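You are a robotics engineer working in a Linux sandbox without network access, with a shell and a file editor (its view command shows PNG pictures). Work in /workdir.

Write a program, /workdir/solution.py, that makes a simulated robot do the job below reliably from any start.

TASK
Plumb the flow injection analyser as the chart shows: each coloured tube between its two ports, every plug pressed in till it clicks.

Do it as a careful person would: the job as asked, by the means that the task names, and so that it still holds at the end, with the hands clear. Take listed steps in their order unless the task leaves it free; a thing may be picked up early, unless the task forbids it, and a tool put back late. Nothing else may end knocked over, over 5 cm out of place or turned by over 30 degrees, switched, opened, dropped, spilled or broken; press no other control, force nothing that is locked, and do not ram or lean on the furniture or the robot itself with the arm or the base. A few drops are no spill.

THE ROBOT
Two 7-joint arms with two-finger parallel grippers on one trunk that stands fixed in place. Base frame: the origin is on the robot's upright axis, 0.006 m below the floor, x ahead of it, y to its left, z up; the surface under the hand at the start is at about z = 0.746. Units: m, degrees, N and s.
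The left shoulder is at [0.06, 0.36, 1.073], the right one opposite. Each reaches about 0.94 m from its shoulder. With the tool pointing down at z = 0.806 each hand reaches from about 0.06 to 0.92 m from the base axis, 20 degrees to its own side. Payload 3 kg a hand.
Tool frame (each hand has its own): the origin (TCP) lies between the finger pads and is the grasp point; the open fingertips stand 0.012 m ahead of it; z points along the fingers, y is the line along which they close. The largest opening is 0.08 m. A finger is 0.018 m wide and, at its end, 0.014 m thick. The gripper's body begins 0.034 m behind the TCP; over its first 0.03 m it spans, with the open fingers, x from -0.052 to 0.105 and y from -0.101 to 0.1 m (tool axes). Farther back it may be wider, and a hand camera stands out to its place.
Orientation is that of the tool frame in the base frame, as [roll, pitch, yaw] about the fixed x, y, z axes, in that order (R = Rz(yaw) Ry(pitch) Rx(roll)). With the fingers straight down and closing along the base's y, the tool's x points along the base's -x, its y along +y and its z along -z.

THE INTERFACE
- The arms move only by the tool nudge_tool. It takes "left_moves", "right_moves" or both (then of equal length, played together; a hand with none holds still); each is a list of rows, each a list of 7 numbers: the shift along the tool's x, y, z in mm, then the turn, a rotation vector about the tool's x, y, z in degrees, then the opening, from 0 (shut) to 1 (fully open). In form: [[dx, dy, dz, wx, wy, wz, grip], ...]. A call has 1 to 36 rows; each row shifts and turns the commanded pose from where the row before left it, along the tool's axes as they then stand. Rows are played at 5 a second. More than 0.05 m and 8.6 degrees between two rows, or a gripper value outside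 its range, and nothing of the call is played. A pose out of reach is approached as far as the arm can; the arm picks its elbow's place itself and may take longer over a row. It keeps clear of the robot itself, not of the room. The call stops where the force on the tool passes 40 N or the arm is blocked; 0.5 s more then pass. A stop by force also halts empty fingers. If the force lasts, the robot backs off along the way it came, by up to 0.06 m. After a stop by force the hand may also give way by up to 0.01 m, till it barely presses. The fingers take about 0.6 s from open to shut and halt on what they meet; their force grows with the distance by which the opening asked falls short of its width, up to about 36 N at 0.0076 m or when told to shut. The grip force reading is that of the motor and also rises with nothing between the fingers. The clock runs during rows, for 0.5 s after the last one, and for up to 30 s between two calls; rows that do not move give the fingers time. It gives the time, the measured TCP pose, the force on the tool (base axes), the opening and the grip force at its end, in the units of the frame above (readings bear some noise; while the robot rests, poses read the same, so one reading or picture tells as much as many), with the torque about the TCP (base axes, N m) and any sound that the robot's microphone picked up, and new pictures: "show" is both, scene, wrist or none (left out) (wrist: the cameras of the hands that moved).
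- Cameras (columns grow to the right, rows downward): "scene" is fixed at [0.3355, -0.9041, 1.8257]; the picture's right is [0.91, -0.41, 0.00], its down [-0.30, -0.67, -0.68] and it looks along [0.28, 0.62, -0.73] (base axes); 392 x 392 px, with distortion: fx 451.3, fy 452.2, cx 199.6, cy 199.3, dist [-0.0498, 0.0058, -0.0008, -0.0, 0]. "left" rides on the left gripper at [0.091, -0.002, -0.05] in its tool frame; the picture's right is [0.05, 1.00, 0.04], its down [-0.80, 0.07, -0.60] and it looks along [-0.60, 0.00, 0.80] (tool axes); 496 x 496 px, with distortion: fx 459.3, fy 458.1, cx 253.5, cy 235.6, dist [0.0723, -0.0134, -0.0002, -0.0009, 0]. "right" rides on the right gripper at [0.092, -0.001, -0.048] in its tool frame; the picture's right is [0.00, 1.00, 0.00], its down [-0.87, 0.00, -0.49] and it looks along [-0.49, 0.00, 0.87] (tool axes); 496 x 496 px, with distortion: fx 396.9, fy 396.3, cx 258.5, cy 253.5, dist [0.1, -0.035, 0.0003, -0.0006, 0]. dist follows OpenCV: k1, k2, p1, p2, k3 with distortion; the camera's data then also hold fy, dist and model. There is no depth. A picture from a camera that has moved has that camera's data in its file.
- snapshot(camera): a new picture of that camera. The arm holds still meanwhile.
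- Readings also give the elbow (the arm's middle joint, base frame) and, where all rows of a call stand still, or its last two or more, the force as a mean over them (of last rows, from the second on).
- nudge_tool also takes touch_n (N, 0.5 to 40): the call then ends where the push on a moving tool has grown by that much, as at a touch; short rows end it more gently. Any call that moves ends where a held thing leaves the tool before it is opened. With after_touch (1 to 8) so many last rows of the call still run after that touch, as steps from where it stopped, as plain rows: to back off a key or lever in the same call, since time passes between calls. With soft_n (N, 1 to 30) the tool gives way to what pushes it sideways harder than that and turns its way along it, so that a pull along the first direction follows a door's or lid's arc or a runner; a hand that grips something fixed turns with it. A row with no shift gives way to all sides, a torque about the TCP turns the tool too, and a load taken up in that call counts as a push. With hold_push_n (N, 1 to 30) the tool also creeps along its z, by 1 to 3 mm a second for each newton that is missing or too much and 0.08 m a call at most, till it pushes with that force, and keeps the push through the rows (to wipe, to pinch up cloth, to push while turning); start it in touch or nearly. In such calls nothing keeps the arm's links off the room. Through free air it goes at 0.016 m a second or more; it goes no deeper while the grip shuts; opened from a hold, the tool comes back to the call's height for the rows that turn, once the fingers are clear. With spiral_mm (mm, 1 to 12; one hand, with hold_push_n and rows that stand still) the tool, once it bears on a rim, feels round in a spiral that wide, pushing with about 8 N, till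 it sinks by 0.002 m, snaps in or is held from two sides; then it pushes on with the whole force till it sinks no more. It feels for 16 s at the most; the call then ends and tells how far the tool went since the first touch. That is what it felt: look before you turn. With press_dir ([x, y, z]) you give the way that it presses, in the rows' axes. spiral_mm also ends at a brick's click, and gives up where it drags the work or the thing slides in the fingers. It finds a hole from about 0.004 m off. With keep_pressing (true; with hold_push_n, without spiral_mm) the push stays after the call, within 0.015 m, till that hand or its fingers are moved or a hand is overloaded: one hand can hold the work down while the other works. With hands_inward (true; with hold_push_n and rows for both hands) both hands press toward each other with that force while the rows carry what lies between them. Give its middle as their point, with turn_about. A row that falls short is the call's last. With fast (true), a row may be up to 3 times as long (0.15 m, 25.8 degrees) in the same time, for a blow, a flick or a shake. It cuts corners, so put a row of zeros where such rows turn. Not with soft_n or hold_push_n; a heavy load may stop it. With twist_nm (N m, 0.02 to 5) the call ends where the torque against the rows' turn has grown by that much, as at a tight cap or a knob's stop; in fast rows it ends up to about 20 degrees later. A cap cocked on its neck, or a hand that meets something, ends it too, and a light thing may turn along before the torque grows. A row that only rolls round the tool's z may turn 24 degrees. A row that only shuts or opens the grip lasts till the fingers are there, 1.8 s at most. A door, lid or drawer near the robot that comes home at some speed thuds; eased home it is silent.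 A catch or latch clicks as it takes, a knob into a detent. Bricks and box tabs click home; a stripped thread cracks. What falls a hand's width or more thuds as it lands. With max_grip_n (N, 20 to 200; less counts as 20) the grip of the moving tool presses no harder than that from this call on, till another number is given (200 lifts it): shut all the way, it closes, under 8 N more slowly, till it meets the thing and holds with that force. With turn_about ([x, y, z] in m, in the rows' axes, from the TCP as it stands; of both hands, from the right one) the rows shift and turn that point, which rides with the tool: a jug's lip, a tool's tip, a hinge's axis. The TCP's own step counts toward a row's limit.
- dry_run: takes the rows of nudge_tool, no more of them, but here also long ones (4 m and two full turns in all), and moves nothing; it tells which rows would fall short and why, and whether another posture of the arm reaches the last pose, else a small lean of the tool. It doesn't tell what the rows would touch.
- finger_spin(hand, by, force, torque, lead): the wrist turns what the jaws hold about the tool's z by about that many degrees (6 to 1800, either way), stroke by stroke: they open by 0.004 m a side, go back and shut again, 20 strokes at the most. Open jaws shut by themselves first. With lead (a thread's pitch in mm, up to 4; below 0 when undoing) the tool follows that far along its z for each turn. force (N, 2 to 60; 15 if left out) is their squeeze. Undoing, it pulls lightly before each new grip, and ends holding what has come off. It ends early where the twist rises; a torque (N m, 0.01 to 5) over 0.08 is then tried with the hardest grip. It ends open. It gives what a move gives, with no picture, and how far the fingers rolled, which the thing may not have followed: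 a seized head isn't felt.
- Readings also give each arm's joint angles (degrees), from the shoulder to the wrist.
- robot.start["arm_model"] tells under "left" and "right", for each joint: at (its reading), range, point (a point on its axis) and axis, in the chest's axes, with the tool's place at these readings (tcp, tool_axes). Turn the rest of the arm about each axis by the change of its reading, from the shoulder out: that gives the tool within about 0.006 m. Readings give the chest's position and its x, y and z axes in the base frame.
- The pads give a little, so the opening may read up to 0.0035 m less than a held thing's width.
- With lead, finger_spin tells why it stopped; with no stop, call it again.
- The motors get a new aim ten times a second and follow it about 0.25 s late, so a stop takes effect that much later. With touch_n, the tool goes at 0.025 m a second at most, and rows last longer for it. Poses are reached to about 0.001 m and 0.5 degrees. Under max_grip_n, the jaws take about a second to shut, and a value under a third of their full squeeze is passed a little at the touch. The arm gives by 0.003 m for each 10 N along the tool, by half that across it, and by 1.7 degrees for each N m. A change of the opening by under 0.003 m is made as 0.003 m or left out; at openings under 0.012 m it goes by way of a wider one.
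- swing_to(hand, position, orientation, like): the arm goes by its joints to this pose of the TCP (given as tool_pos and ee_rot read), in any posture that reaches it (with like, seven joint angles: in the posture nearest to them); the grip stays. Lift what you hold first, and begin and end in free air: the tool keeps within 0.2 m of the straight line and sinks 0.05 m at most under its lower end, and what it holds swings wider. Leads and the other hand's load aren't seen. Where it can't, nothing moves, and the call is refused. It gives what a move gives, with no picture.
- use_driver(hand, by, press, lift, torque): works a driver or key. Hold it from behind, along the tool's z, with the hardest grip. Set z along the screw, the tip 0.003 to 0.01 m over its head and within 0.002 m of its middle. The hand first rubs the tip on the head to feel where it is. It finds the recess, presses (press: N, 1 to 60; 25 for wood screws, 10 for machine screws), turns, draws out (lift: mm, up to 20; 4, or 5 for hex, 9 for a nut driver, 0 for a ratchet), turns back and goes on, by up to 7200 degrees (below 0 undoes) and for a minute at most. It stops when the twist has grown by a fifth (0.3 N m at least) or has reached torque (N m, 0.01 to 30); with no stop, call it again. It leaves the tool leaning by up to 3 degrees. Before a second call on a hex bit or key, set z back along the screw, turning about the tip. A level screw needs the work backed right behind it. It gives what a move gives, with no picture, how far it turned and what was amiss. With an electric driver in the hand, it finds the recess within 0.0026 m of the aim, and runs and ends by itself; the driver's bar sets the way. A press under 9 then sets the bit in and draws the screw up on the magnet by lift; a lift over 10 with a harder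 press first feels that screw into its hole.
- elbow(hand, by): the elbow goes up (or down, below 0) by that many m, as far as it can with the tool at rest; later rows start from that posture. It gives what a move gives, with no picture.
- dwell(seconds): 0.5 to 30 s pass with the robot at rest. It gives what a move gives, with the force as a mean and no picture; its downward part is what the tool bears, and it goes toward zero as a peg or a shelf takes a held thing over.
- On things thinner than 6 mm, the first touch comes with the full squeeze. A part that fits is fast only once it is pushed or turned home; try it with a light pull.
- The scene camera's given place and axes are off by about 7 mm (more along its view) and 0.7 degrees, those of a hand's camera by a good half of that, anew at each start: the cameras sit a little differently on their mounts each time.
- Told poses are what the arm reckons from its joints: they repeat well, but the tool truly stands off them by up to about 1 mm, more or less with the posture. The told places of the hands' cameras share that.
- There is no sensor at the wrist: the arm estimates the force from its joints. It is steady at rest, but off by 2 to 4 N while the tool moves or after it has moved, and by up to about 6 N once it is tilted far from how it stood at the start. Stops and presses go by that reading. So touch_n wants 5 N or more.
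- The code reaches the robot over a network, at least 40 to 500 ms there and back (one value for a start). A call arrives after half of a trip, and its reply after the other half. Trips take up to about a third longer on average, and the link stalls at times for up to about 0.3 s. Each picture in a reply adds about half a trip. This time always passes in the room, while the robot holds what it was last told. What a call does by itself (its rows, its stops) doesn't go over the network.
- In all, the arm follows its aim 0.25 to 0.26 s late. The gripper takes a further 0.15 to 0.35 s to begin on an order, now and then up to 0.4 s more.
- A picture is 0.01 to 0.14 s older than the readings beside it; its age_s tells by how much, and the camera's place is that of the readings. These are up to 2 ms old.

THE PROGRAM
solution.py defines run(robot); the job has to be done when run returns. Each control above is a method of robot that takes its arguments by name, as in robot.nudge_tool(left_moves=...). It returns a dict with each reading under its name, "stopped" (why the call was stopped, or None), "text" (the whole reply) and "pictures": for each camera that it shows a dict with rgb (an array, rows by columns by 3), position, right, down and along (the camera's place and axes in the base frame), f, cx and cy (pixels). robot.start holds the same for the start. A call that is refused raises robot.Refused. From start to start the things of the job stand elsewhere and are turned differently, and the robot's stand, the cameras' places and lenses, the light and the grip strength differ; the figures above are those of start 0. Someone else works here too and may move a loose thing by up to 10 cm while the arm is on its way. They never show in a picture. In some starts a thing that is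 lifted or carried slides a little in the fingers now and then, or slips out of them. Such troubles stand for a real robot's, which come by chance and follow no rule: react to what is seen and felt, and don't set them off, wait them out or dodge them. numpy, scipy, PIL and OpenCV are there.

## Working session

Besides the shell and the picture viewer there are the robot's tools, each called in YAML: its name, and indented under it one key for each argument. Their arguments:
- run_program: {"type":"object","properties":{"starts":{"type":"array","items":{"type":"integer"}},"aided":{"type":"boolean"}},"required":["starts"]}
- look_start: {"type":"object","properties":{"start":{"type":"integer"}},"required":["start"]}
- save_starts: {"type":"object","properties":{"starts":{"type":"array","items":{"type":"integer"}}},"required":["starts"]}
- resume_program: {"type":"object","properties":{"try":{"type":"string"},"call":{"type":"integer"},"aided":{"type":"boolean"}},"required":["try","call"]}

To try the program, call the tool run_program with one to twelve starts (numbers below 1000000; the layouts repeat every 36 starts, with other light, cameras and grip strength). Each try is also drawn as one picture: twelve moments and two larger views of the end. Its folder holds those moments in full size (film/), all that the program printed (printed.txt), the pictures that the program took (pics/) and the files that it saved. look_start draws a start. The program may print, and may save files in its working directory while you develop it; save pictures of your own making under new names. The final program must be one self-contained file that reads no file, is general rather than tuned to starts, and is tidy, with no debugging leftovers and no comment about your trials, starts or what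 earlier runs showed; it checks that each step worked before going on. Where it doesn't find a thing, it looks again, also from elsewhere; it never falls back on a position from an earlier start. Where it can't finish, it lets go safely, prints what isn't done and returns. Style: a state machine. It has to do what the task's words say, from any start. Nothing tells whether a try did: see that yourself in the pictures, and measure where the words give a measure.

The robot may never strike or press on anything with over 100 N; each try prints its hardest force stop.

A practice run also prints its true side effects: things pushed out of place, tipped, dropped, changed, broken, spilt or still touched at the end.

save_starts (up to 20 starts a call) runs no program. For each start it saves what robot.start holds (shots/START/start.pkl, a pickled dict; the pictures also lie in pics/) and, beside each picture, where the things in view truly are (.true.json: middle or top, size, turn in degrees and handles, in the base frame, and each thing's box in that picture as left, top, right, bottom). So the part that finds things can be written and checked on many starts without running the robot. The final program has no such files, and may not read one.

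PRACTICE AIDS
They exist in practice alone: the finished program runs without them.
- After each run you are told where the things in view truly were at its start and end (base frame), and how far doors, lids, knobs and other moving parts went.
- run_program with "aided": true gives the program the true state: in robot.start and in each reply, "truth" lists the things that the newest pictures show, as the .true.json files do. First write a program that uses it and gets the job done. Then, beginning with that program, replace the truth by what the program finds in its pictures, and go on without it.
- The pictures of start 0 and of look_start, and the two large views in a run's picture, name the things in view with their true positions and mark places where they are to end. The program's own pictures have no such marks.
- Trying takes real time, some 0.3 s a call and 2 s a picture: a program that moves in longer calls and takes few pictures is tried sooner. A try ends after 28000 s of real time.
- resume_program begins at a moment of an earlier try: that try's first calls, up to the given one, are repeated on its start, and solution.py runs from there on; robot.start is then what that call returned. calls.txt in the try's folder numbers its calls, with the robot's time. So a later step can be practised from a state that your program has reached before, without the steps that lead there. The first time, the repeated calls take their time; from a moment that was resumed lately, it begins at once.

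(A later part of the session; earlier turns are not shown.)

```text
[21s t=25.4] touch left [0.3506, 0.2499, 0.7588] [179.8, 0.1, 89.9] F [0.5, 3.2, 3.3] w 0.0244 0.1 stopped in row 10 (left hand): the force on the tool changed by as much as was asked; the commanded pose now lies on the row's line, as far along as the tool got ["stopped in row 10 (left hand): the force on the tool changed by as much as was asked; the commanded pose now lies on the row's line, as far along as the tool got"] [19, 16, -6, 167, -27, -4, -49]
[23s t=27.2]  left [0.3505, 0.2998, 0.9503] [-180.0, 0.0, 89.9] F [0.7, 1.2, -1.6] w 0.0244 0.0   [-1, -36, 16, 172, 14, 45, -88]
[24s t=30.0]  right [0.6244, 0.063, 1.0555] [-179.9, -19.4, 179.8] F [0.0, -1.1, 0.0] w 0.0799 0.0   [26, 48, 16, 48, 0, 100, 38]
[25s] snap 07_right
[27s t=33.3]  right [0.6399, -0.0489, 0.9721] [179.9, 5.3, -89.6] F [1.1, -0.6, 0.1] w 0.0799 0.0   [2, 26, 28, 102, -9, 53, -58]
[28s] snap 08_right
[30s t=36.5]  right [0.6571, 0.0373, 0.9966] [-179.9, -19.6, -10.1] F [-2.0, -1.2, 0.9] w 0.0799 0.1   [10, 31, 32, 94, -40, 51, -111]
[30s] snap 09_right
[32s t=39.9]  right [0.3493, -0.249, 0.8002] [180.0, 0.3, -90.0] F [-0.1, 0.8, 0.6] w 0.0238 0.0   [-6, 5, 22, 170, -16, 5, -58]
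[33s t=40.8]  right [0.3505, -0.25, 0.7755] [179.8, -0.2, -90.0] F [-0.1, 1.3, 1.8] w 0.0238 0.1   [9, 12, 3, 167, -33, 2, -45]
[35s t=43.5] touch right [0.3509, -0.2498, 0.759] [179.8, -0.2, -90.0] F [0.3, 1.0, 2.6] w 0.0238 0.1 stopped in row 10 (right hand): the force on the tool changed by as much as was asked; the commanded pose now lies on the row's line, as far along as the tool got ["stopped in row 10 (right hand): the force on the tool changed by as much as was asked; the commanded pose now lies on the row's line, as far along as the tool got"] [16, 16, -5, 166, -36, -2, -42]
[37s t=46.2]  right [0.3497, -0.3004, 0.9496] [-179.8, 0.2, -90.0] F [0.2, -0.6, -0.1] w 0.0238 0.0   [-5, -37, 20, 172, 18, 45, -91]

start 3: the program ran to its end; ended at 48 s after 29 calls; force stops 1, the hardest at 40 N; side effects: none; picture: runs/007_start3/film.png
truly, at the start (base frame, m): blue tube middle [0.648, -0.345, 0.738]; blue luer plug middle [0.719, -0.338, 0.741], turned -105.0 degrees; blue luer plug middle [0.707, -0.385, 0.741], turned -105.0 degrees; yellow tube middle [0.437, -0.234, 0.738]; yellow luer plug middle [0.48, -0.177, 0.741], turned -57.0 degrees; yellow luer plug middle [0.506, -0.217, 0.741], turned -57.0 degrees; red tube middle [0.747, 0.168, 0.738]; red luer plug middle [0.809, 0.203, 0.741], turned -80.0 degrees; red luer plug middle [0.817, 0.155, 0.741], turned -80.0 degrees; green tube middle [0.545, 0.19, 0.738]; green luer plug middle [0.6, 0.237, 0.741], turned -69.0 degrees; green luer plug middle [0.617, 0.192, 0.741], turned -69.0 degrees; orange tube middle [0.494, -0.312, 0.738]; orange luer plug middle [0.565, -0.31, 0.741], turned -108.0 degrees; orange luer plug middle [0.55, -0.356, 0.741], turned -108.0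 degrees; purple tube middle [0.75, 0.312, 0.738]
truly, at the end (base frame, m): blue tube middle [0.648, -0.345, 0.738]; yellow tube middle [0.437, -0.234, 0.738]; yellow luer plug middle [0.48, -0.177, 0.741], turned -57.0 degrees; yellow luer plug middle [0.506, -0.217, 0.741], turned -57.0 degrees; red tube middle [0.747, 0.168, 0.738]; red luer plug middle [0.809, 0.203, 0.741], turned -80.0 degrees; red luer plug middle [0.817, 0.155, 0.741], turned -80.0 degrees; green tube middle [0.545, 0.19, 0.738]; green luer plug middle [0.6, 0.237, 0.741], turned -69.0 degrees; green luer plug middle [0.617, 0.192, 0.741], turned -69.0 degrees; orange tube middle [0.494, -0.312, 0.738]; purple tube middle [0.75, 0.312, 0.738]; purple luer plug middle [0.81, 0.352, 0.741], turned -76.0 degrees; purple luer plug middle [0.821, 0.305, 0.741], turned -76.0 degrees; black tube middle [0.618, 0.312, 0.738]; black luer plug middle [0.689, 0.321, 0.741], turned -103.0 degrees
]  left [0.3514, 0.2517, 0.7982] [-180.0, 0.1, 90.0] F [0.6, 0.7, 2.4] w 0.0244 0.1   [4, 5, 12, 170, -12, 5, -61]
[20s t=22.7]  left [0.3496, 0.2496, 0.7754] [-180.0, 0.0, 89.8] F [0.3, 0.2, 3.2] w 0.0244 0.0   [14, 12, 0, 168, -23, 0, -53]
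[22s t=26.4] touch left [0.35, 0.2492, 0.7472] [-179.9, 0.0, 89.8] F [-0.2, -1.2, 3.8] w 0.0244 0.0 stopped in row 16 (left hand): the force on the tool passed its limit at 40 N (the readings are from after the stop); the commanded pose is now the measured one ['stops so far: 1, the hardest at 40 N', 'stopped in row 16 (left hand): the force on the tool passed its limit at 40 N (the readings are from after the stop); the commanded pose is now the measured one'] [22, 19, -7, 166, -23, -6, -52]
[24s t=28.2]  left [0.349, 0.3009, 0.9502] [-180.0, 0.0, 89.8] F [0.2, 0.9, 1.3] w 0.0244 0.0  ['stops so far: 1, the hardest at 40 N'] [-2, -37, 17, 172, 14, 45, -89]
[26s t=31.4]  right [0.6233, 0.0354, 1.0649] [-180.0, -15.6, 179.8] F [1.2, -0.5, -0.1] w 0.0801 0.0  ['stops so far: 1, the hardest at 40 N'] [22, 38, 16, 64, -1, 92, 36]
[27s] snap 07_right
[28s t=34.5]  right [0.6618, -0.0534, 0.9811] [179.7, 8.9, -89.8] F [0.6, 0.2, 1.8] w 0.0801 0.1  ['stops so far: 1, the hardest at 40 N'] [0, 28, 29, 98, -7, 53, -60]
[30s] snap 08_right
[32s t=38.1]  right [0.6626, 0.0618, 1.0056] [-180.0, -15.7, -9.9] F [2.1, 0.2, 0.1] w 0.0801 0.1  ['stops so far: 1, the hardest at 40 N'] [11, 36, 34, 86, -37, 57, -114]
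[33s] snap 09_right
[34s t=41.2]  right [0.3501, -0.2492, 0.7977] [-179.8, 0.3, -90.1] F [0.3, 0.2, 0.4] w 0.0239 0.1  ['stops so far: 1, the hardest at 40 N'] [-6, 6, 20, 170, -22, 5, -54]
[35s t=41.9]  right [0.3495, -0.2502, 0.7744] [-179.9, 0.2, -90.0] F [0.2, 0.7, 1.8] w 0.0239 0.0  ['stops so far: 1, the hardest at 40 N'] [8, 12, 2, 167, -37, 1, -42]
[38s t=45.8] touch right [0.3499, -0.2503, 0.7469] [-179.8, -0.2, -90.0] F [0.4, 1.4, 1.6] w 0.0239 0.1 stopped in row 16 (right hand): the force on the tool changed by as much as was asked; the commanded pose now lies on the row's line, as far along as the tool got ['stops so far: 1, the hardest at 40 N', "stopped in row 16 (right hand): the force on the tool changed by as much as was asked; the commanded pose now lies on the row's line, as far along as the tool got"] [23, 20, -12, 164, -41, -6, -38]
[39s t=47.9]  right [0.3498, -0.2993, 0.9493] [179.9, -0.3, -89.9] F [-0.2, 0.0, -1.1] w 0.0239 0.0  ['stops so far: 1, the hardest at 40 N'] [-7, -37, 23, 171, 19, 46, -92]

start 5: the program ran to its end; ended at 54 s after 29 calls; force stops 0; side effects: none; picture: runs/007_start5/film.png
truly, at the start (base frame, m): blue tube middle [0.739, -0.31, 0.74]; blue luer plug middle [0.807, -0.286, 0.744], turned -91.0 degrees; blue luer plug middle [0.806, -0.335, 0.744], turned -91.0 degrees; yellow tube middle [0.617, -0.392, 0.74]; yellow luer plug middle [0.657, -0.333, 0.744], turned -54.0 degrees; yellow luer plug middle [0.686, -0.372, 0.744], turned -54.0 degrees; red tube middle [0.709, 0.177, 0.74]; red luer plug middle [0.749, 0.22, 0.744], turned -83.0 degrees; red luer plug middle [0.754, 0.172, 0.744], turned -83.0 degrees; green tube middle [0.62, 0.178, 0.74]; green luer plug middle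 [0.682, 0.214, 0.744], turned -80.0 degrees; green luer plug middle [0.69, 0.166, 0.744], turned -80.0 degrees; orange tube middle [0.647, -0.499, 0.74]; orange luer plug middle [0.703, -0.455, 0.744], turned -72.0 degrees; orange luer plug middle [0.718, -0.501, 0.744], turned -72.0 degrees; purple tube middle [0.709, 0.307, 0.74]
truly, at the end (base frame, m): blue tube middle [0.739, -0.31, 0.74]; blue luer plug middle [0.807, -0.286, 0.744], turned -91.0 degrees; blue luer plug middle [0.806, -0.335, 0.744], turned -91.0 degrees; yellow tube middle [0.617, -0.392, 0.74]; yellow luer plug middle [0.657, -0.333, 0.744], turned -54.0 degrees; yellow luer plug middle [0.686, -0.372, 0.744], turned -54.0 degrees; red tube middle [0.709, 0.177, 0.74]; red luer plug middle [0.749, 0.22, 0.744], turned -83.0 degrees; red luer plug middle [0.754, 0.172, 0.744], turned -83.0 degrees; green tube middle [0.62, 0.178, 0.74]; green luer plug middle [0.682, 0.214, 0.744], turned -80.0 degrees; green luer plug middle [0.69, 0.166, 0.744], turned -80.0 degrees; orange tube middle [0.647, -0.499, 0.74]; orange luer plug middle [0.703, -0.455, 0.744], turned -72.0 degrees; orange luer plug middle [0.718, -0.501, 0.744], turned -72.0 degrees; black tube middle [0.491, 0.23, 0.74]
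.8, -0.5] w 0.08 0.1   [22, 32, 7, 73, 6, 94, 28]
[13s] snap 04_left
[16s t=17.2]  left [0.6355, 0.1554, 0.9702] [179.9, 3.2, 89.9] F [0.0, 1.3, -2.8] w 0.08 0.2   [4, 17, 16, 113, -2, 50, -70]
[16s] snap 05_left
[18s t=20.6]  left [0.6641, 0.0671, 0.9971] [-179.9, -21.4, 9.8] F [-0.3, 1.8, -1.8] w 0.08 0.1   [8, 20, 21, 109, -32, 39, -120]
[19s] snap 06_left
[21s t=24.0]  left [0.35, 0.2482, 0.7988] [179.8, 0.0, 90.5] F [1.1, 0.3, -2.1] w 0.0238 0.0   [4, 5, 14, 170, -14, 5, -59]
[22s t=24.9]  left [0.3497, 0.2497, 0.7752] [179.8, -0.1, 89.7] F [-0.1, 0.9, -0.8] w 0.0238 0.1   [14, 12, 0, 168, -26, 0, -50]
[25s t=28.7] touch left [0.3503, 0.2493, 0.7493] [179.9, -0.1, 89.7] F [0.4, -0.6, -1.6] w 0.0238 0.0 stopped in row 15 (left hand): the force on the tool changed by as much as was asked; the commanded pose now lies on the row's line, as far along as the tool got ["stopped in row 15 (left hand): the force on the tool changed by as much as was asked; the commanded pose now lies on the row's line, as far along as the tool got"] [22, 19, -8, 166, -27, -5, -49]
[26s t=31.5]  left [0.3509, 0.3003, 0.9499] [-179.7, 0.0, 90.2] F [0.3, 1.5, -1.2] w 0.0238 0.1   [-4, -37, 20, 171, 17, 45, -90]
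[29s t=35.0]  right [0.6195, 0.0425, 1.0582] [-179.8, -21.0, 179.9] F [-0.7, 0.8, 0.8] w 0.08 0.0   [24, 44, 16, 55, 1, 100, 37]
[30s] snap 07_right
[32s t=39.4]  right [0.6528, -0.0532, 0.9746] [-179.9, 4.2, -90.0] F [0.0, 0.3, 1.2] w 0.08 0.0   [3, 28, 27, 99, -10, 55, -57]
[34s] snap 08_right
[36s t=42.8]  right [0.6654, 0.0514, 1.0] [179.8, -21.0, -9.8] F [0.2, -0.2, 0.0] w 0.08 0.1   [12, 33, 31, 91, -41, 52, -110]
[36s] snap 09_right
[39s t=46.6]  right [0.3483, -0.2491, 0.8004] [179.9, 0.0, -90.2] F [0.4, 0.5, 0.9] w 0.024 0.1   [-5, 5, 21, 170, -16, 6, -58]
[40s t=47.6]  right [0.351, -0.2507, 0.7752] [179.9, 0.0, -90.1] F [0.2, 0.8, 0.3] w 0.024 0.0   [8, 12, 3, 167, -34, 1, -44]
[42s t=51.5] touch right [0.3506, -0.251, 0.7493] [179.9, 0.0, -90.1] F [-1.0, 0.3, 1.8] w 0.024 0.0 stopped in row 16 (right hand): the force on the tool changed by as much as was asked; the commanded pose now lies on the row's line, as far along as the tool got ["stopped in row 16 (right hand): the force on the tool changed by as much as was asked; the commanded pose now lies on the row's line, as far along as the tool got"] [20, 19, -9, 165, -37, -5, -41]
[43s t=53.6]  right [0.3495, -0.3005, 0.9491] [-179.9, 0.1, -90.1] F [1.0, 0.3, -0.6] w 0.024 0.0   [-6, -38, 22, 172, 19, 45, -92]

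start 6: the program ran to its end; ended at 48 s after 29 calls; force stops 0; side effects: none; picture: runs/007_start6/film.png
truly, at the start (base frame, m): blue tube middle [0.804, -0.195, 0.735]; blue luer plug middle [0.876, -0.193, 0.739], turned -108.0 degrees; blue luer plug middle [0.862, -0.239, 0.739], turned -108.0 degrees; yellow tube middle [0.553, -0.236, 0.735]; yellow luer plug middle [0.622, -0.218, 0.739], turned -95.0 degrees; yellow luer plug middle [0.618, -0.266, 0.739], turned -95.0 degrees; red tube middle [0.681, 0.261, 0.735]; red luer plug middle [0.743, 0.299, 0.739], turned -78.0 degrees; red luer plug middle [0.752, 0.252, 0.739], turned -78.0 degrees; green tube middle [0.464, 0.268, 0.735]; green luer plug middle [0.532, 0.293, 0.739], turned -90.0 degrees; green luer plug middle [0.533, 0.245, 0.739], turned -90.0 degrees; orange tube middle [0.555, -0.35, 0.735]; orange luer plug middle [0.621, -0.321, 0.739], turned -86.0 degrees; orange luer plug middle [0.624, -0.369, 0.739], turned -86.0 degrees; purple tube middle [0.666, 0.342, 0.735]
truly, at the end (base frame, m): blue luer plug middle [0.876, -0.193, 0.739], turned -108.0 degrees; red tube middle [0.681, 0.261, 0.735]; red luer plug middle [0.743, 0.299, 0.739], turned -78.0 degrees; red luer plug middle [0.752, 0.252, 0.739], turned -78.0 degrees; green tube middle [0.464, 0.268, 0.735]; green luer plug middle [0.532, 0.293, 0.739], turned -90.0 degrees; green luer plug middle [0.533, 0.245, 0.739], turned -90.0 degrees; orange tube middle [0.555, -0.35, 0.735]; purple tube middle [0.666, 0.342, 0.735]; purple luer plug middle [0.711, 0.398, 0.739], turned -59.0 degrees; purple luer plug middle [0.736, 0.357, 0.739], turned -59.0 degrees; black tube middle [0.532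, 0.439, 0.735]; black luer plug middle [0.603, 0.425, 0.739], turned -120.0 degrees; black luer plug middle [0.578, 0.384, 0.739], turned -120.0 degrees; flow injection analyser middle [0.633, 0.023, 0.772], turned -118.0 degrees
 [17, 27, 12, 81, 2, 85, 28]
[14s] snap 04_left
[16s t=14.9]  left [0.6532, 0.1478, 0.9832] [179.9, 10.8, 89.7] F [-1.0, 0.3, 1.6] w 0.08 0.2   [-3, 19, 22, 110, 4, 50, -75]
[16s] snap 05_left
[18s t=18.0]  left [0.6556, 0.0497, 1.0063] [179.9, -14.1, 10.0] F [-0.3, 1.0, -0.6] w 0.08 0.2   [3, 22, 28, 104, -26, 48, -124]
[19s] snap 06_left
[21s t=21.1]  left [0.3491, 0.249, 0.7989] [180.0, 0.3, 90.3] F [-1.3, 0.9, 0.0] w 0.0242 0.1   [-1, 5, 18, 170, -14, 5, -59]
[22s t=22.0]  left [0.3506, 0.2503, 0.7757] [180.0, -0.3, 89.8] F [-0.6, -0.1, -0.2] w 0.0242 0.1   [12, 12, 1, 168, -31, 1, -47]
[25s t=26.1] touch left [0.3503, 0.2503, 0.7448] [180.0, -0.3, 89.8] F [0.1, 1.1, 1.2] w 0.0242 0.0 stopped in row 17 (left hand): the force on the tool changed by as much as was asked; the commanded pose now lies on the row's line, as far along as the tool got ["stopped in row 17 (left hand): the force on the tool changed by as much as was asked; the commanded pose now lies on the row's line, as far along as the tool got"] [23, 20, -10, 165, -33, -6, -44]
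[26s t=28.1]  left [0.3489, 0.3005, 0.9501] [180.0, 0.3, 90.2] F [-0.4, -0.9, -0.7] w 0.0242 0.1   [-2, -37, 18, 172, 15, 45, -89]
[28s t=30.8]  right [0.6255, 0.0348, 1.0602] [-179.9, -17.3, -179.9] F [0.2, -1.8, 1.2] w 0.08 0.1   [23, 40, 15, 61, 0, 94, 36]
[29s] snap 07_right
[31s t=34.1]  right [0.6604, -0.0488, 0.9754] [-179.8, 7.6, -90.0] F [-0.1, -0.6, 0.1] w 0.08 0.1   [2, 28, 28, 98, -8, 53, -59]
[32s] snap 08_right
[34s t=37.1]  right [0.662, 0.0593, 1.0005] [179.8, -17.5, -9.7] F [1.4, -1.5, -0.3] w 0.08 0.2   [12, 35, 32, 88, -38, 55, -112]
[34s] snap 09_right
[36s t=40.4]  right [0.3462, -0.2473, 0.8012] [179.7, 0.2, -90.4] F [-0.6, 0.2, 0.0] w 0.0237 0.0   [-6, 4, 23, 171, -13, 6, -59]
[37s t=41.3]  right [0.3508, -0.2497, 0.7748] [179.9, 0.2, -89.9] F [-0.4, -0.6, 0.6] w 0.0237 0.0   [8, 12, 3, 167, -33, 1, -46]
[40s t=45.5] touch right [0.3501, -0.2498, 0.7447] [-179.9, -0.2, -89.9] F [-0.4, -1.9, 0.4] w 0.0237 0.1 stopped in row 18 (right hand): the force on the tool changed by as much as was asked; the commanded pose now lies on the row's line, as far along as the tool got ["stopped in row 18 (right hand): the force on the tool changed by as much as was asked; the commanded pose now lies on the row's line, as far along as the tool got"] [23, 20, -11, 165, -36, -6, -41]
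[41s t=47.5]  right [0.35, -0.2999, 0.9495] [-179.8, -0.1, -90.0] F [0.5, -0.9, -0.9] w 0.0237 0.1   [-4, -37, 20, 172, 17, 45, -90]

start 7: the program ran to its end; ended at 48 s after 29 calls; force stops 0; side effects: none; picture: runs/007_start7/film.png
truly, at the start (base frame, m): blue tube middle [0.685, -0.273, 0.746]; blue luer plug middle [0.741, -0.289, 0.75], turned -105.0 degrees; blue luer plug middle [0.729, -0.335, 0.75], turned -105.0 degrees; yellow tube middle [0.586, -0.238, 0.746]; yellow luer plug middle [0.656, -0.221, 0.75], turned -96.0 degrees; yellow luer plug middle [0.651, -0.269, 0.75], turned -96.0 degrees; red tube middle [0.74, 0.288, 0.746]; red luer plug middle [0.807, 0.315, 0.75], turned -88.0 degrees; red luer plug middle [0.809, 0.267, 0.75], turned -88.0 degrees; green tube middle [0.592, 0.281, 0.752]; green luer plug middle [0.661, 0.299, 0.75], turned -96.0 degrees; green luer plug middle [0.656, 0.252, 0.75], turned -96.0 degrees; orange tube middle [0.575, -0.322, 0.746]; orange luer plug middle [0.647, -0.322, 0.75], turned -110.0 degrees; orange luer plug middle [0.63, -0.367, 0.75], turned -110.0 degrees; purple tube middle [0.743, 0.363, 0.746]
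truly, at the end (base frame, m): blue tube middle [0.685, -0.273, 0.746]; blue luer plug middle [0.741, -0.289, 0.75], turned -105.0 degrees; blue luer plug middle [0.729, -0.335, 0.75], turned -105.0 degrees; yellow tube middle [0.586, -0.238, 0.746]; yellow luer plug middle [0.656, -0.221, 0.75], turned -96.0 degrees; yellow luer plug middle [0.651, -0.269, 0.75], turned -96.0 degrees; orange tube middle [0.575, -0.322, 0.746]; orange luer plug middle [0.647, -0.322, 0.75], turned -110.0 degrees; orange luer plug middle [0.63, -0.367, 0.75], turned -110.0 degrees
 [20, 28, 10, 78, 3, 87, 29]
[13s] snap 04_left
[15s t=15.6]  left [0.6448, 0.1526, 0.9812] [179.7, 9.5, 89.6] F [0.7, 0.4, -0.9] w 0.0801 0.1   [-1, 17, 20, 112, 4, 49, -75]
[16s] snap 05_left
[18s t=18.8]  left [0.6576, 0.0586, 1.0062] [-179.8, -15.1, 9.8] F [0.5, 0.4, -1.8] w 0.0801 0.1   [5, 21, 26, 106, -26, 46, -125]
[19s] snap 06_left
[21s t=22.1]  left [0.3485, 0.2476, 0.7986] [179.8, 0.0, 90.3] F [0.5, 1.5, -0.5] w 0.0234 0.0   [2, 5, 15, 170, -16, 5, -57]
[21s t=23.1]  left [0.3508, 0.2501, 0.775] [-179.9, 0.3, 90.2] F [0.0, -0.1, -0.9] w 0.0234 0.1   [10, 12, 2, 168, -27, 0, -50]
[23s t=26.2] touch left [0.3514, 0.2498, 0.755] [-179.9, 0.3, 90.2] F [0.8, -0.7, -1.0] w 0.0234 0.1 stopped in row 12 (left hand): the force on the tool changed by as much as was asked; the commanded pose now lies on the row's line, as far along as the tool got ["stopped in row 12 (left hand): the force on the tool changed by as much as was asked; the commanded pose now lies on the row's line, as far along as the tool got"] [18, 17, -5, 166, -29, -4, -48]
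[25s t=28.2]  left [0.349, 0.2999, 0.95] [179.9, -0.1, 89.7] F [0.4, 0.4, -1.9] w 0.0234 0.1   [-3, -37, 19, 172, 16, 45, -90]
[27s t=31.3]  right [0.6259, 0.0688, 1.0594] [179.9, -15.3, 180.0] F [-2.4, -1.8, 1.4] w 0.0801 0.0   [25, 44, 17, 54, -2, 95, 39]
[28s] snap 07_right
[30s t=34.7]  right [0.6354, -0.0488, 0.9782] [180.0, 9.4, -89.9] F [-1.6, 0.7, 2.6] w 0.0801 0.0   [-1, 24, 30, 105, -5, 50, -60]
[31s] snap 08_right
[33s t=38.0]  right [0.6549, 0.0336, 1.0005] [179.8, -15.3, -9.7] F [-1.4, -2.4, 3.0] w 0.0801 0.0   [7, 32, 34, 92, -36, 54, -115]
[34s] snap 09_right
[36s t=41.4]  right [0.3485, -0.2477, 0.7997] [179.9, 0.3, -90.3] F [-0.9, -0.9, 1.8] w 0.0241 0.0   [-7, 5, 23, 170, -17, 5, -57]
[37s t=42.4]  right [0.3502, -0.2504, 0.7746] [179.9, 0.2, -90.2] F [-1.9, -1.3, 3.5] w 0.0241 0.1   [6, 12, 4, 167, -37, 1, -42]
[39s t=45.6] touch right [0.3502, -0.2506, 0.7553] [-179.8, 0.0, -90.2] F [0.0, -0.9, 1.6] w 0.0241 0.6 stopped in row 12 (right hand): the force on the tool changed by as much as was asked; the commanded pose now lies on the row's line, as far along as the tool got ["stopped in row 12 (right hand): the force on the tool changed by as much as was asked; the commanded pose now lies on the row's line, as far along as the tool got"] [19, 18, -8, 165, -42, -4, -37]
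[41s t=47.7]  right [0.3503, -0.2995, 0.9494] [179.8, 0.1, -89.6] F [-1.4, -1.0, 0.3] w 0.0241 0.0   [-7, -37, 24, 171, 20, 46, -93]

start 9: the program ran to its end; ended at 51 s after 29 calls; force stops 0; side effects: none; picture: runs/007_start9/film.png
truly, at the start (base frame, m): blue tube middle [0.767, -0.235, 0.747]; blue luer plug middle [0.839, -0.231, 0.751], turned -106.0 degrees; blue luer plug middle [0.826, -0.277, 0.751], turned -106.0 degrees; yellow tube middle [0.522, -0.213, 0.747]; yellow luer plug middle [0.588, -0.239, 0.751], turned -131.0 degrees; yellow luer plug middle [0.556, -0.275, 0.751], turned -131.0 degrees; red tube middle [0.715, 0.225, 0.747]; red luer plug middle [0.784, 0.246, 0.751], turned -92.0 degrees; red luer plug middle [0.782, 0.199, 0.751], turned -92.0 degrees; green tube middle [0.637, 0.282, 0.747]; green luer plug middle [0.705, 0.303, 0.751], turned -91.0 degrees; green luer plug middle [0.703, 0.271, 0.751], turned -77.0 degrees; orange tube middle [0.509, -0.376, 0.747]; orange luer plug middle [0.556, -0.323, 0.751], turned -61.0 degrees; orange luer plug middle [0.579, -0.365, 0.751], turned -61.0 degrees; purple tube middle [0.74, 0.369, 0.747]
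truly, at the end (base frame, m): blue tube middle [0.767, -0.235, 0.747]; blue luer plug middle [0.839, -0.231, 0.751], turned -106.0 degrees; blue luer plug middle [0.826, -0.277, 0.751], turned -106.0 degrees; yellow tube middle [0.522, -0.213, 0.747]; yellow luer plug middle [0.588, -0.239, 0.751], turned -131.0 degrees; yellow luer plug middle [0.556, -0.275, 0.751], turned -131.0 degrees; red tube middle [0.715, 0.225, 0.747]; red luer plug middle [0.784, 0.246, 0.751], turned -92.0 degrees; red luer plug middle [0.782, 0.199, 0.751], turned -92.0 degrees; orange tube middle [0.509, -0.376, 0.747]; orange luer plug middle [0.556, -0.323, 0.751], turned -61.0 degrees; orange luer plug middle [0.579, -0.365, 0.751], turned -61.0 degrees; purple luer plug middle [0.808, 0.356, 0.751], turned -115.0 degrees; purple luer plug middle [0.788, 0.313, 0.751], turned -115.0 degrees
 36, 13, 68, 4, 97, 30]
[12s] snap 04_left
[15s t=16.6]  left [0.6341, 0.1476, 0.9627] [179.7, 1.0, 89.9] F [-1.5, -1.2, -0.1] w 0.08 0.0   [0, 19, 22, 112, -8, 50, -65]
[16s] snap 05_left
[18s t=20.1]  left [0.6591, 0.0685, 0.9893] [-179.6, -23.7, 9.8] F [-1.4, 0.2, 0.5] w 0.08 0.0   [3, 20, 26, 112, -40, 37, -114]
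[19s] snap 06_left
[21s t=23.9]  left [0.3501, 0.2487, 0.7987] [-179.9, 0.1, 90.3] F [-0.9, -0.3, 0.7] w 0.0245 0.2   [-3, 5, 19, 170, -16, 5, -57]
[22s t=25.1]  left [0.3499, 0.2503, 0.775] [-180.0, 0.0, 90.0] F [0.5, 0.5, 1.7] w 0.0245 0.1   [10, 12, 2, 168, -32, 1, -46]
[24s t=28.2] touch left [0.3501, 0.2501, 0.757] [-180.0, 0.0, 90.1] F [-0.2, -0.4, 2.1] w 0.0245 0.0 stopped in row 11 (left hand): the force on the tool changed by as much as was asked; the commanded pose now lies on the row's line, as far along as the tool got ["stopped in row 11 (left hand): the force on the tool changed by as much as was asked; the commanded pose now lies on the row's line, as far along as the tool got"] [18, 17, -7, 166, -37, -3, -42]
[25s t=30.3]  left [0.349, 0.2996, 0.9495] [179.5, -0.2, 90.0] F [-0.5, -1.1, -0.4] w 0.0245 0.0   [-3, -37, 19, 172, 16, 44, -90]
[28s t=33.4]  right [0.6276, 0.058, 1.0534] [-179.9, -20.3, 179.9] F [-1.4, -1.4, -0.3] w 0.08 0.1   [26, 49, 14, 47, 1, 102, 37]
[28s] snap 07_right
[30s t=37.4]  right [0.6427, -0.0456, 0.9734] [-179.8, 4.6, -89.9] F [-0.7, -0.7, -1.1] w 0.08 0.1   [4, 26, 26, 101, -9, 53, -57]
[31s] snap 08_right
[33s t=40.9]  right [0.6547, 0.0412, 0.9962] [179.9, -20.2, -9.8] F [-1.8, -0.7, -0.2] w 0.08 0.1   [11, 31, 30, 95, -40, 50, -110]
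[34s] snap 09_right
[36s t=44.4]  right [0.3494, -0.2491, 0.7978] [-179.8, 0.5, -90.4] F [-1.5, -0.7, -0.8] w 0.024 0.0   [-4, 5, 20, 170, -18, 4, -56]
[37s t=45.5]  right [0.3507, -0.2495, 0.776] [179.8, -0.1, -89.7] F [-1.8, -1.6, -0.7] w 0.024 0.1   [9, 12, 3, 167, -33, 1, -46]
[39s t=48.7] touch right [0.3505, -0.2501, 0.7566] [179.8, -0.1, -89.7] F [-2.1, -0.6, 0.2] w 0.024 0.0 stopped in row 12 (right hand): the force on the tool changed by as much as was asked; the commanded pose now lies on the row's line, as far along as the tool got ["stopped in row 12 (right hand): the force on the tool changed by as much as was asked; the commanded pose now lies on the row's line, as far along as the tool got"] [18, 17, -6, 166, -36, -3, -43]
[41s t=50.8]  right [0.3491, -0.2993, 0.9497] [-179.8, -0.1, -90.2] F [-0.9, -1.2, -1.0] w 0.024 0.0   [-2, -37, 18, 172, 15, 45, -89]

start 15: the program ran to its end; ended at 61 s after 29 calls; force stops 0; side effects: none; picture: runs/007_start15/film.png
truly, at the start (base frame, m): blue tube middle [0.84, -0.225, 0.734]; blue luer plug middle [0.902, -0.19, 0.738], turned -80.0 degrees; blue luer plug middle [0.91, -0.237, 0.738], turned -80.0 degrees; yellow tube middle [0.487, -0.26, 0.734]; yellow luer plug middle [0.557, -0.245, 0.738], turned -98.0 degrees; yellow luer plug middle [0.55, -0.293, 0.738], turned -98.0 degrees; red tube middle [0.686, 0.222, 0.734]; red luer plug middle [0.74, 0.269, 0.738], turned -69.0 degrees; red luer plug middle [0.757, 0.224, 0.738], turned -69.0 degrees; green tube middle [0.552, 0.236, 0.734]; green luer plug middle [0.623, 0.228, 0.738], turned -116.0 degrees; green luer plug middle [0.602, 0.185, 0.738], turned -116.0 degrees; orange tube middle [0.553, -0.392, 0.734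]; orange luer plug middle [0.623, -0.379, 0.738], turned -99.0 degrees; orange luer plug middle [0.615, -0.426, 0.738], turned -99.0 degrees; purple tube middle [0.773, 0.352, 0.734]
truly, at the end (base frame, m): blue tube middle [0.84, -0.225, 0.734]; blue luer plug middle [0.902, -0.19, 0.738], turned -80.0 degrees; blue luer plug middle [0.91, -0.237, 0.738], turned -80.0 degrees; yellow tube middle [0.487, -0.26, 0.734]; yellow luer plug middle [0.557, -0.245, 0.738], turned -98.0 degrees; yellow luer plug middle [0.55, -0.293, 0.738], turned -98.0 degrees; red tube middle [0.686, 0.222, 0.734]; red luer plug middle [0.74, 0.269, 0.738], turned -69.0 degrees; red luer plug middle [0.757, 0.224, 0.738], turned -69.0 degrees; green tube middle [0.552, 0.236, 0.734]; green luer plug middle [0.623, 0.228, 0.738], turned -116.0 degrees; green luer plug middle [0.602, 0.185, 0.738], turned -116.0 degrees; orange tube middle [0.553, -0.392, 0.734]; orange luer plug middle [0.623, -0.379, 0.738], turned -99.0 degrees; orange luer plug middle [0.615, -0.426, 0.738], turned -99.0 degrees; purple luer plug middle [0.828, 0.397, 0.738], turned -71.0 degrees
0   [17, 28, 10, 80, 3, 88, 27]
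[15s] snap 04_left
[17s t=19.7]  left [0.665, 0.1468, 0.9817] [-179.7, 8.0, 90.1] F [0.4, 0.6, -1.3] w 0.08 0.2   [-1, 21, 21, 106, 0, 52, -72]
[20s] snap 05_left
[22s t=24.3]  left [0.657, 0.0357, 1.0026] [-180.0, -16.9, 10.1] F [-0.3, 1.4, 0.8] w 0.08 0.1   [6, 23, 27, 104, -30, 46, -120]
[23s] snap 06_left
[26s t=28.3]  left [0.3506, 0.2508, 0.7994] [179.6, 0.2, 90.0] F [0.0, 1.0, -1.4] w 0.024 0.1   [0, 5, 16, 170, -16, 5, -58]
[26s t=29.4]  left [0.3504, 0.2499, 0.7748] [-179.9, -0.2, 89.9] F [-0.8, 0.5, 1.5] w 0.024 0.0   [12, 12, 1, 168, -30, 1, -48]
[29s t=34.2] touch left [0.3502, 0.2502, 0.7434] [-180.0, -0.1, 89.9] F [-0.6, 2.3, 1.4] w 0.024 0.1 stopped in row 19 (left hand): the force on the tool changed by as much as was asked; the commanded pose now lies on the row's line, as far along as the tool got ["stopped in row 19 (left hand): the force on the tool changed by as much as was asked; the commanded pose now lies on the row's line, as far along as the tool got"] [23, 21, -10, 165, -31, -6, -45]
[32s t=37.4]  left [0.3515, 0.2997, 0.9493] [-179.7, 0.1, 89.8] F [0.6, 1.6, 1.5] w 0.024 0.0   [-8, -37, 24, 171, 20, 46, -93]
[33s t=40.4]  right [0.6301, 0.0546, 1.065] [-180.0, -14.3, -179.9] F [-0.6, -1.1, 1.6] w 0.08 0.2   [25, 42, 16, 57, -2, 93, 37]
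[35s] snap 07_right
[37s t=44.4]  right [0.647, -0.0469, 0.9841] [-179.9, 10.8, -89.8] F [0.2, -1.2, 1.4] w 0.08 0.1   [0, 26, 30, 102, -4, 50, -62]
[38s] snap 08_right
[40s t=48.3]  right [0.6533, 0.0468, 1.0065] [179.6, -14.0, -10.1] F [-0.1, -0.8, -0.3] w 0.08 0.1   [10, 33, 34, 89, -34, 57, -115]
[41s] snap 09_right
[43s t=52.1]  right [0.3508, -0.2497, 0.797] [-179.7, 0.1, -90.4] F [0.2, -0.7, -0.1] w 0.0238 0.1   [-4, 6, 18, 170, -23, 5, -53]
[44s t=53.3]  right [0.3501, -0.2494, 0.7754] [179.8, 0.2, -89.5] F [-0.1, -0.9, 0.3] w 0.0238 0.0   [6, 12, 5, 167, -36, 1, -44]
[47s t=57.8] touch right [0.3506, -0.2505, 0.7439] [-179.8, 0.0, -89.6] F [1.5, -0.7, 1.2] w 0.0238 0.1 stopped in row 18 (right hand): the force on the tool changed by as much as was asked; the commanded pose now lies on the row's line, as far along as the tool got ["stopped in row 18 (right hand): the force on the tool changed by as much as was asked; the commanded pose now lies on the row's line, as far along as the tool got"] [23, 21, -12, 164, -40, -6, -39]
[49s t=61.0]  right [0.3504, -0.2987, 0.9501] [-180.0, -0.3, -90.1] F [-0.1, 0.3, 0.4] w 0.0238 0.2   [-6, -37, 22, 171, 18, 45, -91]

start 16: the program ran to its end; ended at 47 s after 29 calls; force stops 0; side effects: none; picture: runs/007_start16/film.png
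truly, at the start (base frame, m): blue tube middle [0.784, -0.143, 0.733]; blue luer plug middle [0.836, -0.094, 0.737], turned -66.0 degrees; blue luer plug middle [0.856, -0.137, 0.737], turned -66.0 degrees; yellow tube middle [0.646, -0.234, 0.733]; yellow luer plug middle [0.69, -0.178, 0.737], turned -58.0 degrees; yellow luer plug middle [0.716, -0.218, 0.737], turned -58.0 degrees; red tube middle [0.838, 0.255, 0.733]; red luer plug middle [0.907, 0.234, 0.737], turned -126.0 degrees; red luer plug middle [0.878, 0.195, 0.737], turned -126.0 degrees; green tube middle [0.603, 0.358, 0.735]; green luer plug middle [0.674, 0.347, 0.737], turned -118.0 degrees; green luer plug middle [0.652, 0.307, 0.737], turned -118.0 degrees; orange tube middle [0.65, -0.31, 0.733]; orange luer plug middle [0.722, -0.305, 0.737], turned -105.0 degrees; orange luer plug middle [0.709, -0.351, 0.737], turned -105.0 degrees; purple tube middle [0.777, 0.514, 0.733]
truly, at the end (base frame, m): blue tube middle [0.784, -0.143, 0.733]; blue luer plug middle [0.836, -0.094, 0.737], turned -66.0 degrees; blue luer plug middle [0.856, -0.137, 0.737], turned -66.0 degrees; yellow tube middle [0.646, -0.234, 0.733]; yellow luer plug middle [0.69, -0.178, 0.737], turned -58.0 degrees; yellow luer plug middle [0.716, -0.218, 0.737], turned -58.0 degrees; red luer plug middle [0.907, 0.234, 0.737], turned -126.0 degrees; red luer plug middle [0.878, 0.195, 0.737], turned -126.0 degrees; orange tube middle [0.65, -0.31, 0.733]; orange luer plug middle [0.722, -0.305, 0.737], turned -105.0 degrees; orange luer plug middle [0.709, -0.351, 0.737], turned -105.0 degrees; purple tube middle [0.777, 0.514, 0.733]; purple luer plug middle [0.849, 0.513, 0.737], turned -110.0 degrees; purple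 luer plug middle [0.832, 0.468, 0.737], turned -110.0 degrees; flow injection analyser middle [0.671, 0.067, 0.769], turned -114.0 degrees
7, 30, 12, 76, 3, 92, 28]
[12s] snap 04_left
[14s t=14.5]  left [0.6529, 0.1517, 0.9763] [-179.9, 5.6, 89.6] F [-0.7, 0.0, -1.1] w 0.08 0.0   [-2, 20, 22, 109, -2, 51, -70]
[16s] snap 05_left
[18s t=17.5]  left [0.6616, 0.0491, 1.0009] [-179.7, -19.7, 10.2] F [-1.5, 0.1, -2.8] w 0.08 0.2   [5, 22, 27, 106, -34, 43, -118]
[19s] snap 06_left
[21s t=20.6]  left [0.3498, 0.2502, 0.7998] [-179.8, 0.3, 90.1] F [-0.8, -0.1, -2.3] w 0.0242 0.0   [-3, 5, 19, 170, -13, 5, -61]
[22s t=21.4]  left [0.3507, 0.2495, 0.775] [179.6, 0.0, 90.0] F [-0.3, -1.2, -0.9] w 0.0242 0.1   [13, 12, -1, 168, -31, 0, -46]
[25s t=25.6] touch left [0.3513, 0.2491, 0.7428] [-180.0, -0.2, 90.0] F [-0.3, -1.1, -0.8] w 0.0242 0.0 stopped in row 18 (left hand): the force on the tool changed by as much as was asked; the commanded pose now lies on the row's line, as far along as the tool got ["stopped in row 18 (left hand): the force on the tool changed by as much as was asked; the commanded pose now lies on the row's line, as far along as the tool got"] [23, 21, -10, 165, -32, -6, -44]
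[26s t=27.7]  left [0.3496, 0.3009, 0.9495] [-179.9, -0.1, 89.9] F [-1.5, 0.2, -1.3] w 0.0242 0.1   [-7, -38, 23, 171, 20, 46, -92]
[28s t=30.7]  right [0.6326, 0.0723, 1.0682] [-179.9, -15.2, -180.0] F [-0.5, 0.0, -0.3] w 0.08 0.0   [29, 48, 12, 46, 0, 99, 38]
[29s] snap 07_right
[31s t=33.9]  right [0.63, -0.047, 0.9879] [-179.9, 10.1, -89.7] F [0.0, 0.8, -0.1] w 0.08 0.1   [4, 22, 26, 106, 0, 50, -63]
[32s] snap 08_right
[33s t=36.8]  right [0.6493, 0.0306, 1.0101] [179.8, -15.2, -10.1] F [0.6, 0.6, -0.3] w 0.08 0.1   [10, 29, 30, 94, -32, 54, -116]
[34s] snap 09_right
[36s t=39.8]  right [0.3485, -0.249, 0.8001] [-179.7, 0.0, -90.6] F [0.4, 0.4, -0.7] w 0.0236 0.0   [-1, 5, 17, 170, -16, 5, -57]
[37s t=40.6]  right [0.3511, -0.2495, 0.7742] [179.6, 0.1, -89.5] F [0.9, 0.2, -0.2] w 0.0236 0.0   [10, 12, 3, 167, -29, 1, -49]
[39s t=45.0] touch right [0.3498, -0.25, 0.7427] [179.9, 0.0, -89.9] F [0.5, 0.4, 0.8] w 0.0236 0.1 stopped in row 19 (right hand): the force on the tool changed by as much as was asked; the commanded pose now lies on the row's line, as far along as the tool got ["stopped in row 19 (right hand): the force on the tool changed by as much as was asked; the commanded pose now lies on the row's line, as far along as the tool got"] [23, 21, -9, 165, -31, -6, -46]
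[41s t=47.0]  right [0.3495, -0.3008, 0.95] [-179.8, 0.2, -89.9] F [-0.4, -0.6, -0.3] w 0.0236 0.0   [-6, -38, 22, 172, 19, 45, -92]

start 20: the program ran to its end; ended at 42 s after 29 calls; force stops 0; side effects: none; picture: runs/007_start20/film.png
truly, at the start (base frame, m): blue tube middle [0.759, -0.408, 0.751]; blue luer plug middle [0.827, -0.384, 0.754], turned -90.0 degrees; blue luer plug middle [0.828, -0.432, 0.754], turned -90.0 degrees; yellow tube middle [0.565, -0.372, 0.751]; yellow luer plug middle [0.635, -0.389, 0.754], turned -123.0 degrees; yellow luer plug middle [0.609, -0.429, 0.754], turned -123.0 degrees; red tube middle [0.767, 0.123, 0.751]; red luer plug middle [0.838, 0.136, 0.754], turned -99.0 degrees; red luer plug middle [0.831, 0.089, 0.754], turned -99.0 degrees; green tube middle [0.563, 0.093, 0.751]; green luer plug middle [0.606, 0.151, 0.754], turned -57.0 degrees; green luer plug middle [0.633, 0.11, 0.754], turned -57.0 degrees; orange tube middle [0.573, -0.566, 0.751]; orange luer plug middle [0.626, -0.517, 0.754], turned -67.0 degrees; orange luer plug middle [0.644, -0.562, 0.754], turned -67.0 degrees; purple tube middle [0.722, 0.302, 0.751]
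truly, at the end (base frame, m): blue tube middle [0.759, -0.408, 0.751]; blue luer plug middle [0.827, -0.384, 0.754], turned -90.0 degrees; blue luer plug middle [0.828, -0.432, 0.754], turned -90.0 degrees; yellow tube middle [0.565, -0.372, 0.751]; yellow luer plug middle [0.635, -0.389, 0.754], turned -123.0 degrees; yellow luer plug middle [0.609, -0.429, 0.754], turned -123.0 degrees; red tube middle [0.767, 0.123, 0.751]; red luer plug middle [0.838, 0.136, 0.754], turned -99.0 degrees; green tube middle [0.563, 0.093, 0.751]; green luer plug middle [0.606, 0.151, 0.754], turned -57.0 degrees; green luer plug middle [0.633, 0.11, 0.754], turned -57.0 degrees; orange tube middle [0.573, -0.566, 0.751]; orange luer plug middle [0.626, -0.517, 0.754], turned -67.0 degrees; orange luer plug middle [0.644, -0.562, 0.754], turned -67.0 degrees; purple tube middle [0.722, 0.302, 0.751]; purple luer plug middle [0.793, 0.29, 0.754], turned -119.0 degrees
 0.1   [20, 26, 6, 82, 4, 88, 24]
[10s] snap 04_left
[12s t=13.4]  left [0.673, 0.1508, 0.9802] [-179.9, 7.8, 90.1] F [-0.1, -0.6, 0.2] w 0.08 0.0   [2, 22, 16, 104, 2, 52, -73]
[13s] snap 05_left
[15s t=16.2]  left [0.6645, 0.0296, 1.0047] [-179.8, -17.1, 9.9] F [1.4, 1.1, -0.2] w 0.08 0.1   [10, 24, 23, 102, -29, 46, -122]
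[16s] snap 06_left
[18s t=19.2]  left [0.3499, 0.2491, 0.7983] [179.8, 0.0, 90.2] F [0.7, -0.5, 0.0] w 0.0239 0.2   [4, 5, 13, 170, -14, 5, -59]
[19s t=20.0]  left [0.3504, 0.2499, 0.775] [179.8, -0.1, 90.2] F [-0.3, -0.3, 0.0] w 0.0239 0.0   [14, 12, -1, 168, -26, 0, -50]
[20s t=22.5] touch left [0.3501, 0.2502, 0.7598] [179.9, 0.0, 89.6] F [-0.1, 0.1, 0.1] w 0.0239 0.0 stopped in row 10 (left hand): the force on the tool changed by as much as was asked; the commanded pose now lies on the row's line, as far along as the tool got ["stopped in row 10 (left hand): the force on the tool changed by as much as was asked; the commanded pose now lies on the row's line, as far along as the tool got"] [19, 16, -6, 167, -27, -3, -49]
[22s t=24.2]  left [0.3509, 0.3005, 0.9494] [180.0, 0.3, 90.1] F [0.2, -0.1, -0.9] w 0.0239 0.1   [-4, -37, 19, 172, 17, 45, -90]
[23s t=27.1]  right [0.6248, 0.0546, 1.0658] [-179.9, -15.6, 179.9] F [0.6, 0.1, -0.8] w 0.08 0.1   [24, 42, 18, 58, -2, 94, 38]
[24s] snap 07_right
[26s t=30.2]  right [0.646, -0.0532, 0.9818] [180.0, 9.2, -89.8] F [0.5, 0.2, -0.2] w 0.08 0.1   [-2, 26, 31, 102, -6, 51, -60]
[27s] snap 08_right
[29s t=33.2]  right [0.6595, 0.0439, 1.0058] [180.0, -15.6, -10.0] F [-0.1, -0.5, -0.4] w 0.08 0.1   [8, 34, 35, 90, -36, 56, -114]
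[30s] snap 09_right
[32s t=36.2]  right [0.3482, -0.2477, 0.7998] [-180.0, 0.1, -90.1] F [1.1, 1.1, -0.1] w 0.0246 0.0   [-7, 5, 23, 170, -19, 6, -55]
[33s t=37.1]  right [0.3508, -0.2495, 0.7748] [-179.9, 0.1, -90.1] F [-0.2, 0.5, -0.7] w 0.0246 0.1   [7, 12, 3, 167, -38, 1, -41]
[34s t=39.6] touch right [0.3505, -0.2503, 0.7599] [-179.9, 0.1, -90.1] F [1.1, 0.2, 1.4] w 0.0246 0.1 stopped in row 10 (right hand): the force on the tool changed by as much as was asked; the commanded pose now lies on the row's line, as far along as the tool got ["stopped in row 10 (right hand): the force on the tool changed by as much as was asked; the commanded pose now lies on the row's line, as far along as the tool got"] [14, 17, -4, 165, -46, -2, -34]
[36s t=42.3]  right [0.3515, -0.2994, 0.9499] [179.8, 0.0, -89.9] F [-1.2, 0.4, -0.9] w 0.0246 0.0   [-8, -37, 24, 171, 20, 46, -92]

start 22: the program ran to its end; ended at 58 s after 29 calls; force stops 0; side effects: none; picture: runs/007_start22/film.png
truly, at the start (base frame, m): blue tube middle [0.801, -0.319, 0.735]; blue luer plug middle [0.845, -0.261, 0.739], turned -56.0 degrees; blue luer plug middle [0.871, -0.301, 0.739], turned -56.0 degrees; yellow tube middle [0.682, -0.293, 0.735]; yellow luer plug middle [0.736, -0.244, 0.739], turned -68.0 degrees; yellow luer plug middle [0.754, -0.289, 0.739], turned -68.0 degrees; red tube middle [0.854, 0.296, 0.735]; red luer plug middle [0.926, 0.292, 0.739], turned -113.0 degrees; red luer plug middle [0.907, 0.248, 0.739], turned -113.0 degrees; green tube middle [0.571, 0.219, 0.735]; green luer plug middle [0.623, 0.269, 0.739], turned -66.0 degrees; green luer plug middle [0.643, 0.226, 0.739], turned -66.0 degrees; orange tube middle [0.751, -0.442,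 0.735]; orange luer plug middle [0.805, -0.394, 0.739], turned -68.0 degrees; orange luer plug middle [0.823, -0.439, 0.739], turned -68.0 degrees; purple tube middle [0.856, 0.41, 0.735]
truly, at the end (base frame, m): blue tube middle [0.801, -0.319, 0.735]; yellow tube middle [0.682, -0.293, 0.735]; yellow luer plug middle [0.754, -0.289, 0.739], turned -68.0 degrees; red tube middle [0.854, 0.296, 0.735]; red luer plug middle [0.926, 0.292, 0.739], turned -113.0 degrees; red luer plug middle [0.907, 0.248, 0.739], turned -113.0 degrees; green tube middle [0.571, 0.219, 0.735]; green luer plug middle [0.623, 0.269, 0.739], turned -66.0 degrees; green luer plug middle [0.643, 0.226, 0.739], turned -66.0 degrees; orange tube middle [0.751, -0.442, 0.735]; orange luer plug middle [0.805, -0.394, 0.739], turned -68.0 degrees; purple tube middle [0.856, 0.41, 0.735]; purple luer plug middle [0.927, 0.396, 0.739], turned -120.0 degrees; purple luer plug middle [0.902, 0.355, 0.739], turned -120.0 degrees; black tube middle [0.509, 0.321, 0.735]; black luer plug middle [0.575, 0.352, 0.739], turned -85.0 degrees
 0.0   [16, 31, 11, 76, 5, 94, 26]
[13s] snap 04_left
[16s t=19.4]  left [0.6687, 0.1462, 0.9679] [-179.9, 2.1, 89.9] F [0.9, 1.5, -0.9] w 0.08 0.1   [1, 24, 20, 104, -7, 54, -66]
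[17s] snap 05_left
[19s t=23.0]  left [0.6628, 0.0345, 0.9909] [-179.9, -23.1, 9.9] F [0.6, 1.0, 0.2] w 0.08 0.0   [7, 23, 26, 106, -39, 40, -113]
[20s] snap 06_left
[22s t=26.7]  left [0.3492, 0.2493, 0.7995] [-179.9, 0.3, 90.3] F [1.3, -0.6, 1.2] w 0.0241 0.0   [-2, 5, 18, 170, -14, 5, -59]
[23s t=27.8]  left [0.3505, 0.2505, 0.7753] [-179.8, -0.4, 89.7] F [-1.2, 0.0, 1.0] w 0.0241 0.0   [12, 12, 1, 168, -29, 1, -48]
[25s t=32.2] touch left [0.3497, 0.2501, 0.7446] [180.0, 0.1, 89.7] F [-0.4, 0.2, -0.8] w 0.0241 0.0 stopped in row 18 (left hand): the force on the tool changed by as much as was asked; the commanded pose now lies on the row's line, as far along as the tool got ["stopped in row 18 (left hand): the force on the tool changed by as much as was asked; the commanded pose now lies on the row's line, as far along as the tool got"] [22, 20, -9, 165, -31, -6, -46]
[27s t=34.5]  left [0.3487, 0.3005, 0.9492] [179.7, 0.0, 90.1] F [-0.1, 0.1, -1.0] w 0.0241 0.1   [-6, -38, 23, 172, 19, 45, -92]
[29s t=38.1]  right [0.6169, 0.05, 1.053] [179.9, -22.0, -179.9] F [-2.2, 0.2, -1.5] w 0.08 0.1   [24, 45, 16, 54, 2, 100, 37]
[30s] snap 07_right
[32s t=42.0]  right [0.6493, -0.0544, 0.9686] [180.0, 2.9, -90.1] F [-1.6, -0.2, -1.7] w 0.08 0.1   [4, 28, 26, 99, -11, 55, -56]
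[33s] snap 08_right
[35s t=45.6]  right [0.666, 0.0469, 0.9957] [-179.9, -21.9, -10.0] F [-0.4, 1.2, -0.2] w 0.08 0.1   [12, 33, 30, 92, -42, 50, -109]
[36s] snap 09_right
[39s t=50.0]  right [0.3507, -0.2503, 0.7985] [-179.8, 0.0, -89.9] F [-1.7, 1.6, -0.9] w 0.024 0.0   [-4, 5, 19, 170, -21, 5, -55]
[39s t=51.3]  right [0.35, -0.2493, 0.775] [-179.8, 0.0, -89.8] F [-0.9, 0.6, -1.1] w 0.024 0.1   [9, 12, 2, 167, -37, 1, -42]
[43s t=55.7] touch right [0.3507, -0.2497, 0.7445] [179.8, -0.2, -90.0] F [-1.5, 0.6, 0.2] w 0.024 0.2 stopped in row 18 (right hand): the force on the tool changed by as much as was asked; the commanded pose now lies on the row's line, as far along as the tool got ["stopped in row 18 (right hand): the force on the tool changed by as much as was asked; the commanded pose now lies on the row's line, as far along as the tool got"] [22, 21, -10, 164, -40, -5, -38]
[44s t=58.0]  right [0.3484, -0.3006, 0.9492] [-180.0, 0.1, -90.1] F [-0.8, 0.9, -1.5] w 0.024 0.2   [-8, -38, 25, 172, 21, 46, -93]
```

```bash
cd /workdir; ls runs
```

```text
002_start1
004_start0
005_start0
006_start0
007_start0
007_start1
007_start15
007_start16
007_start2
007_start20
007_start22
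007_start3
007_start5
007_start6
007_start7
007_start9
```

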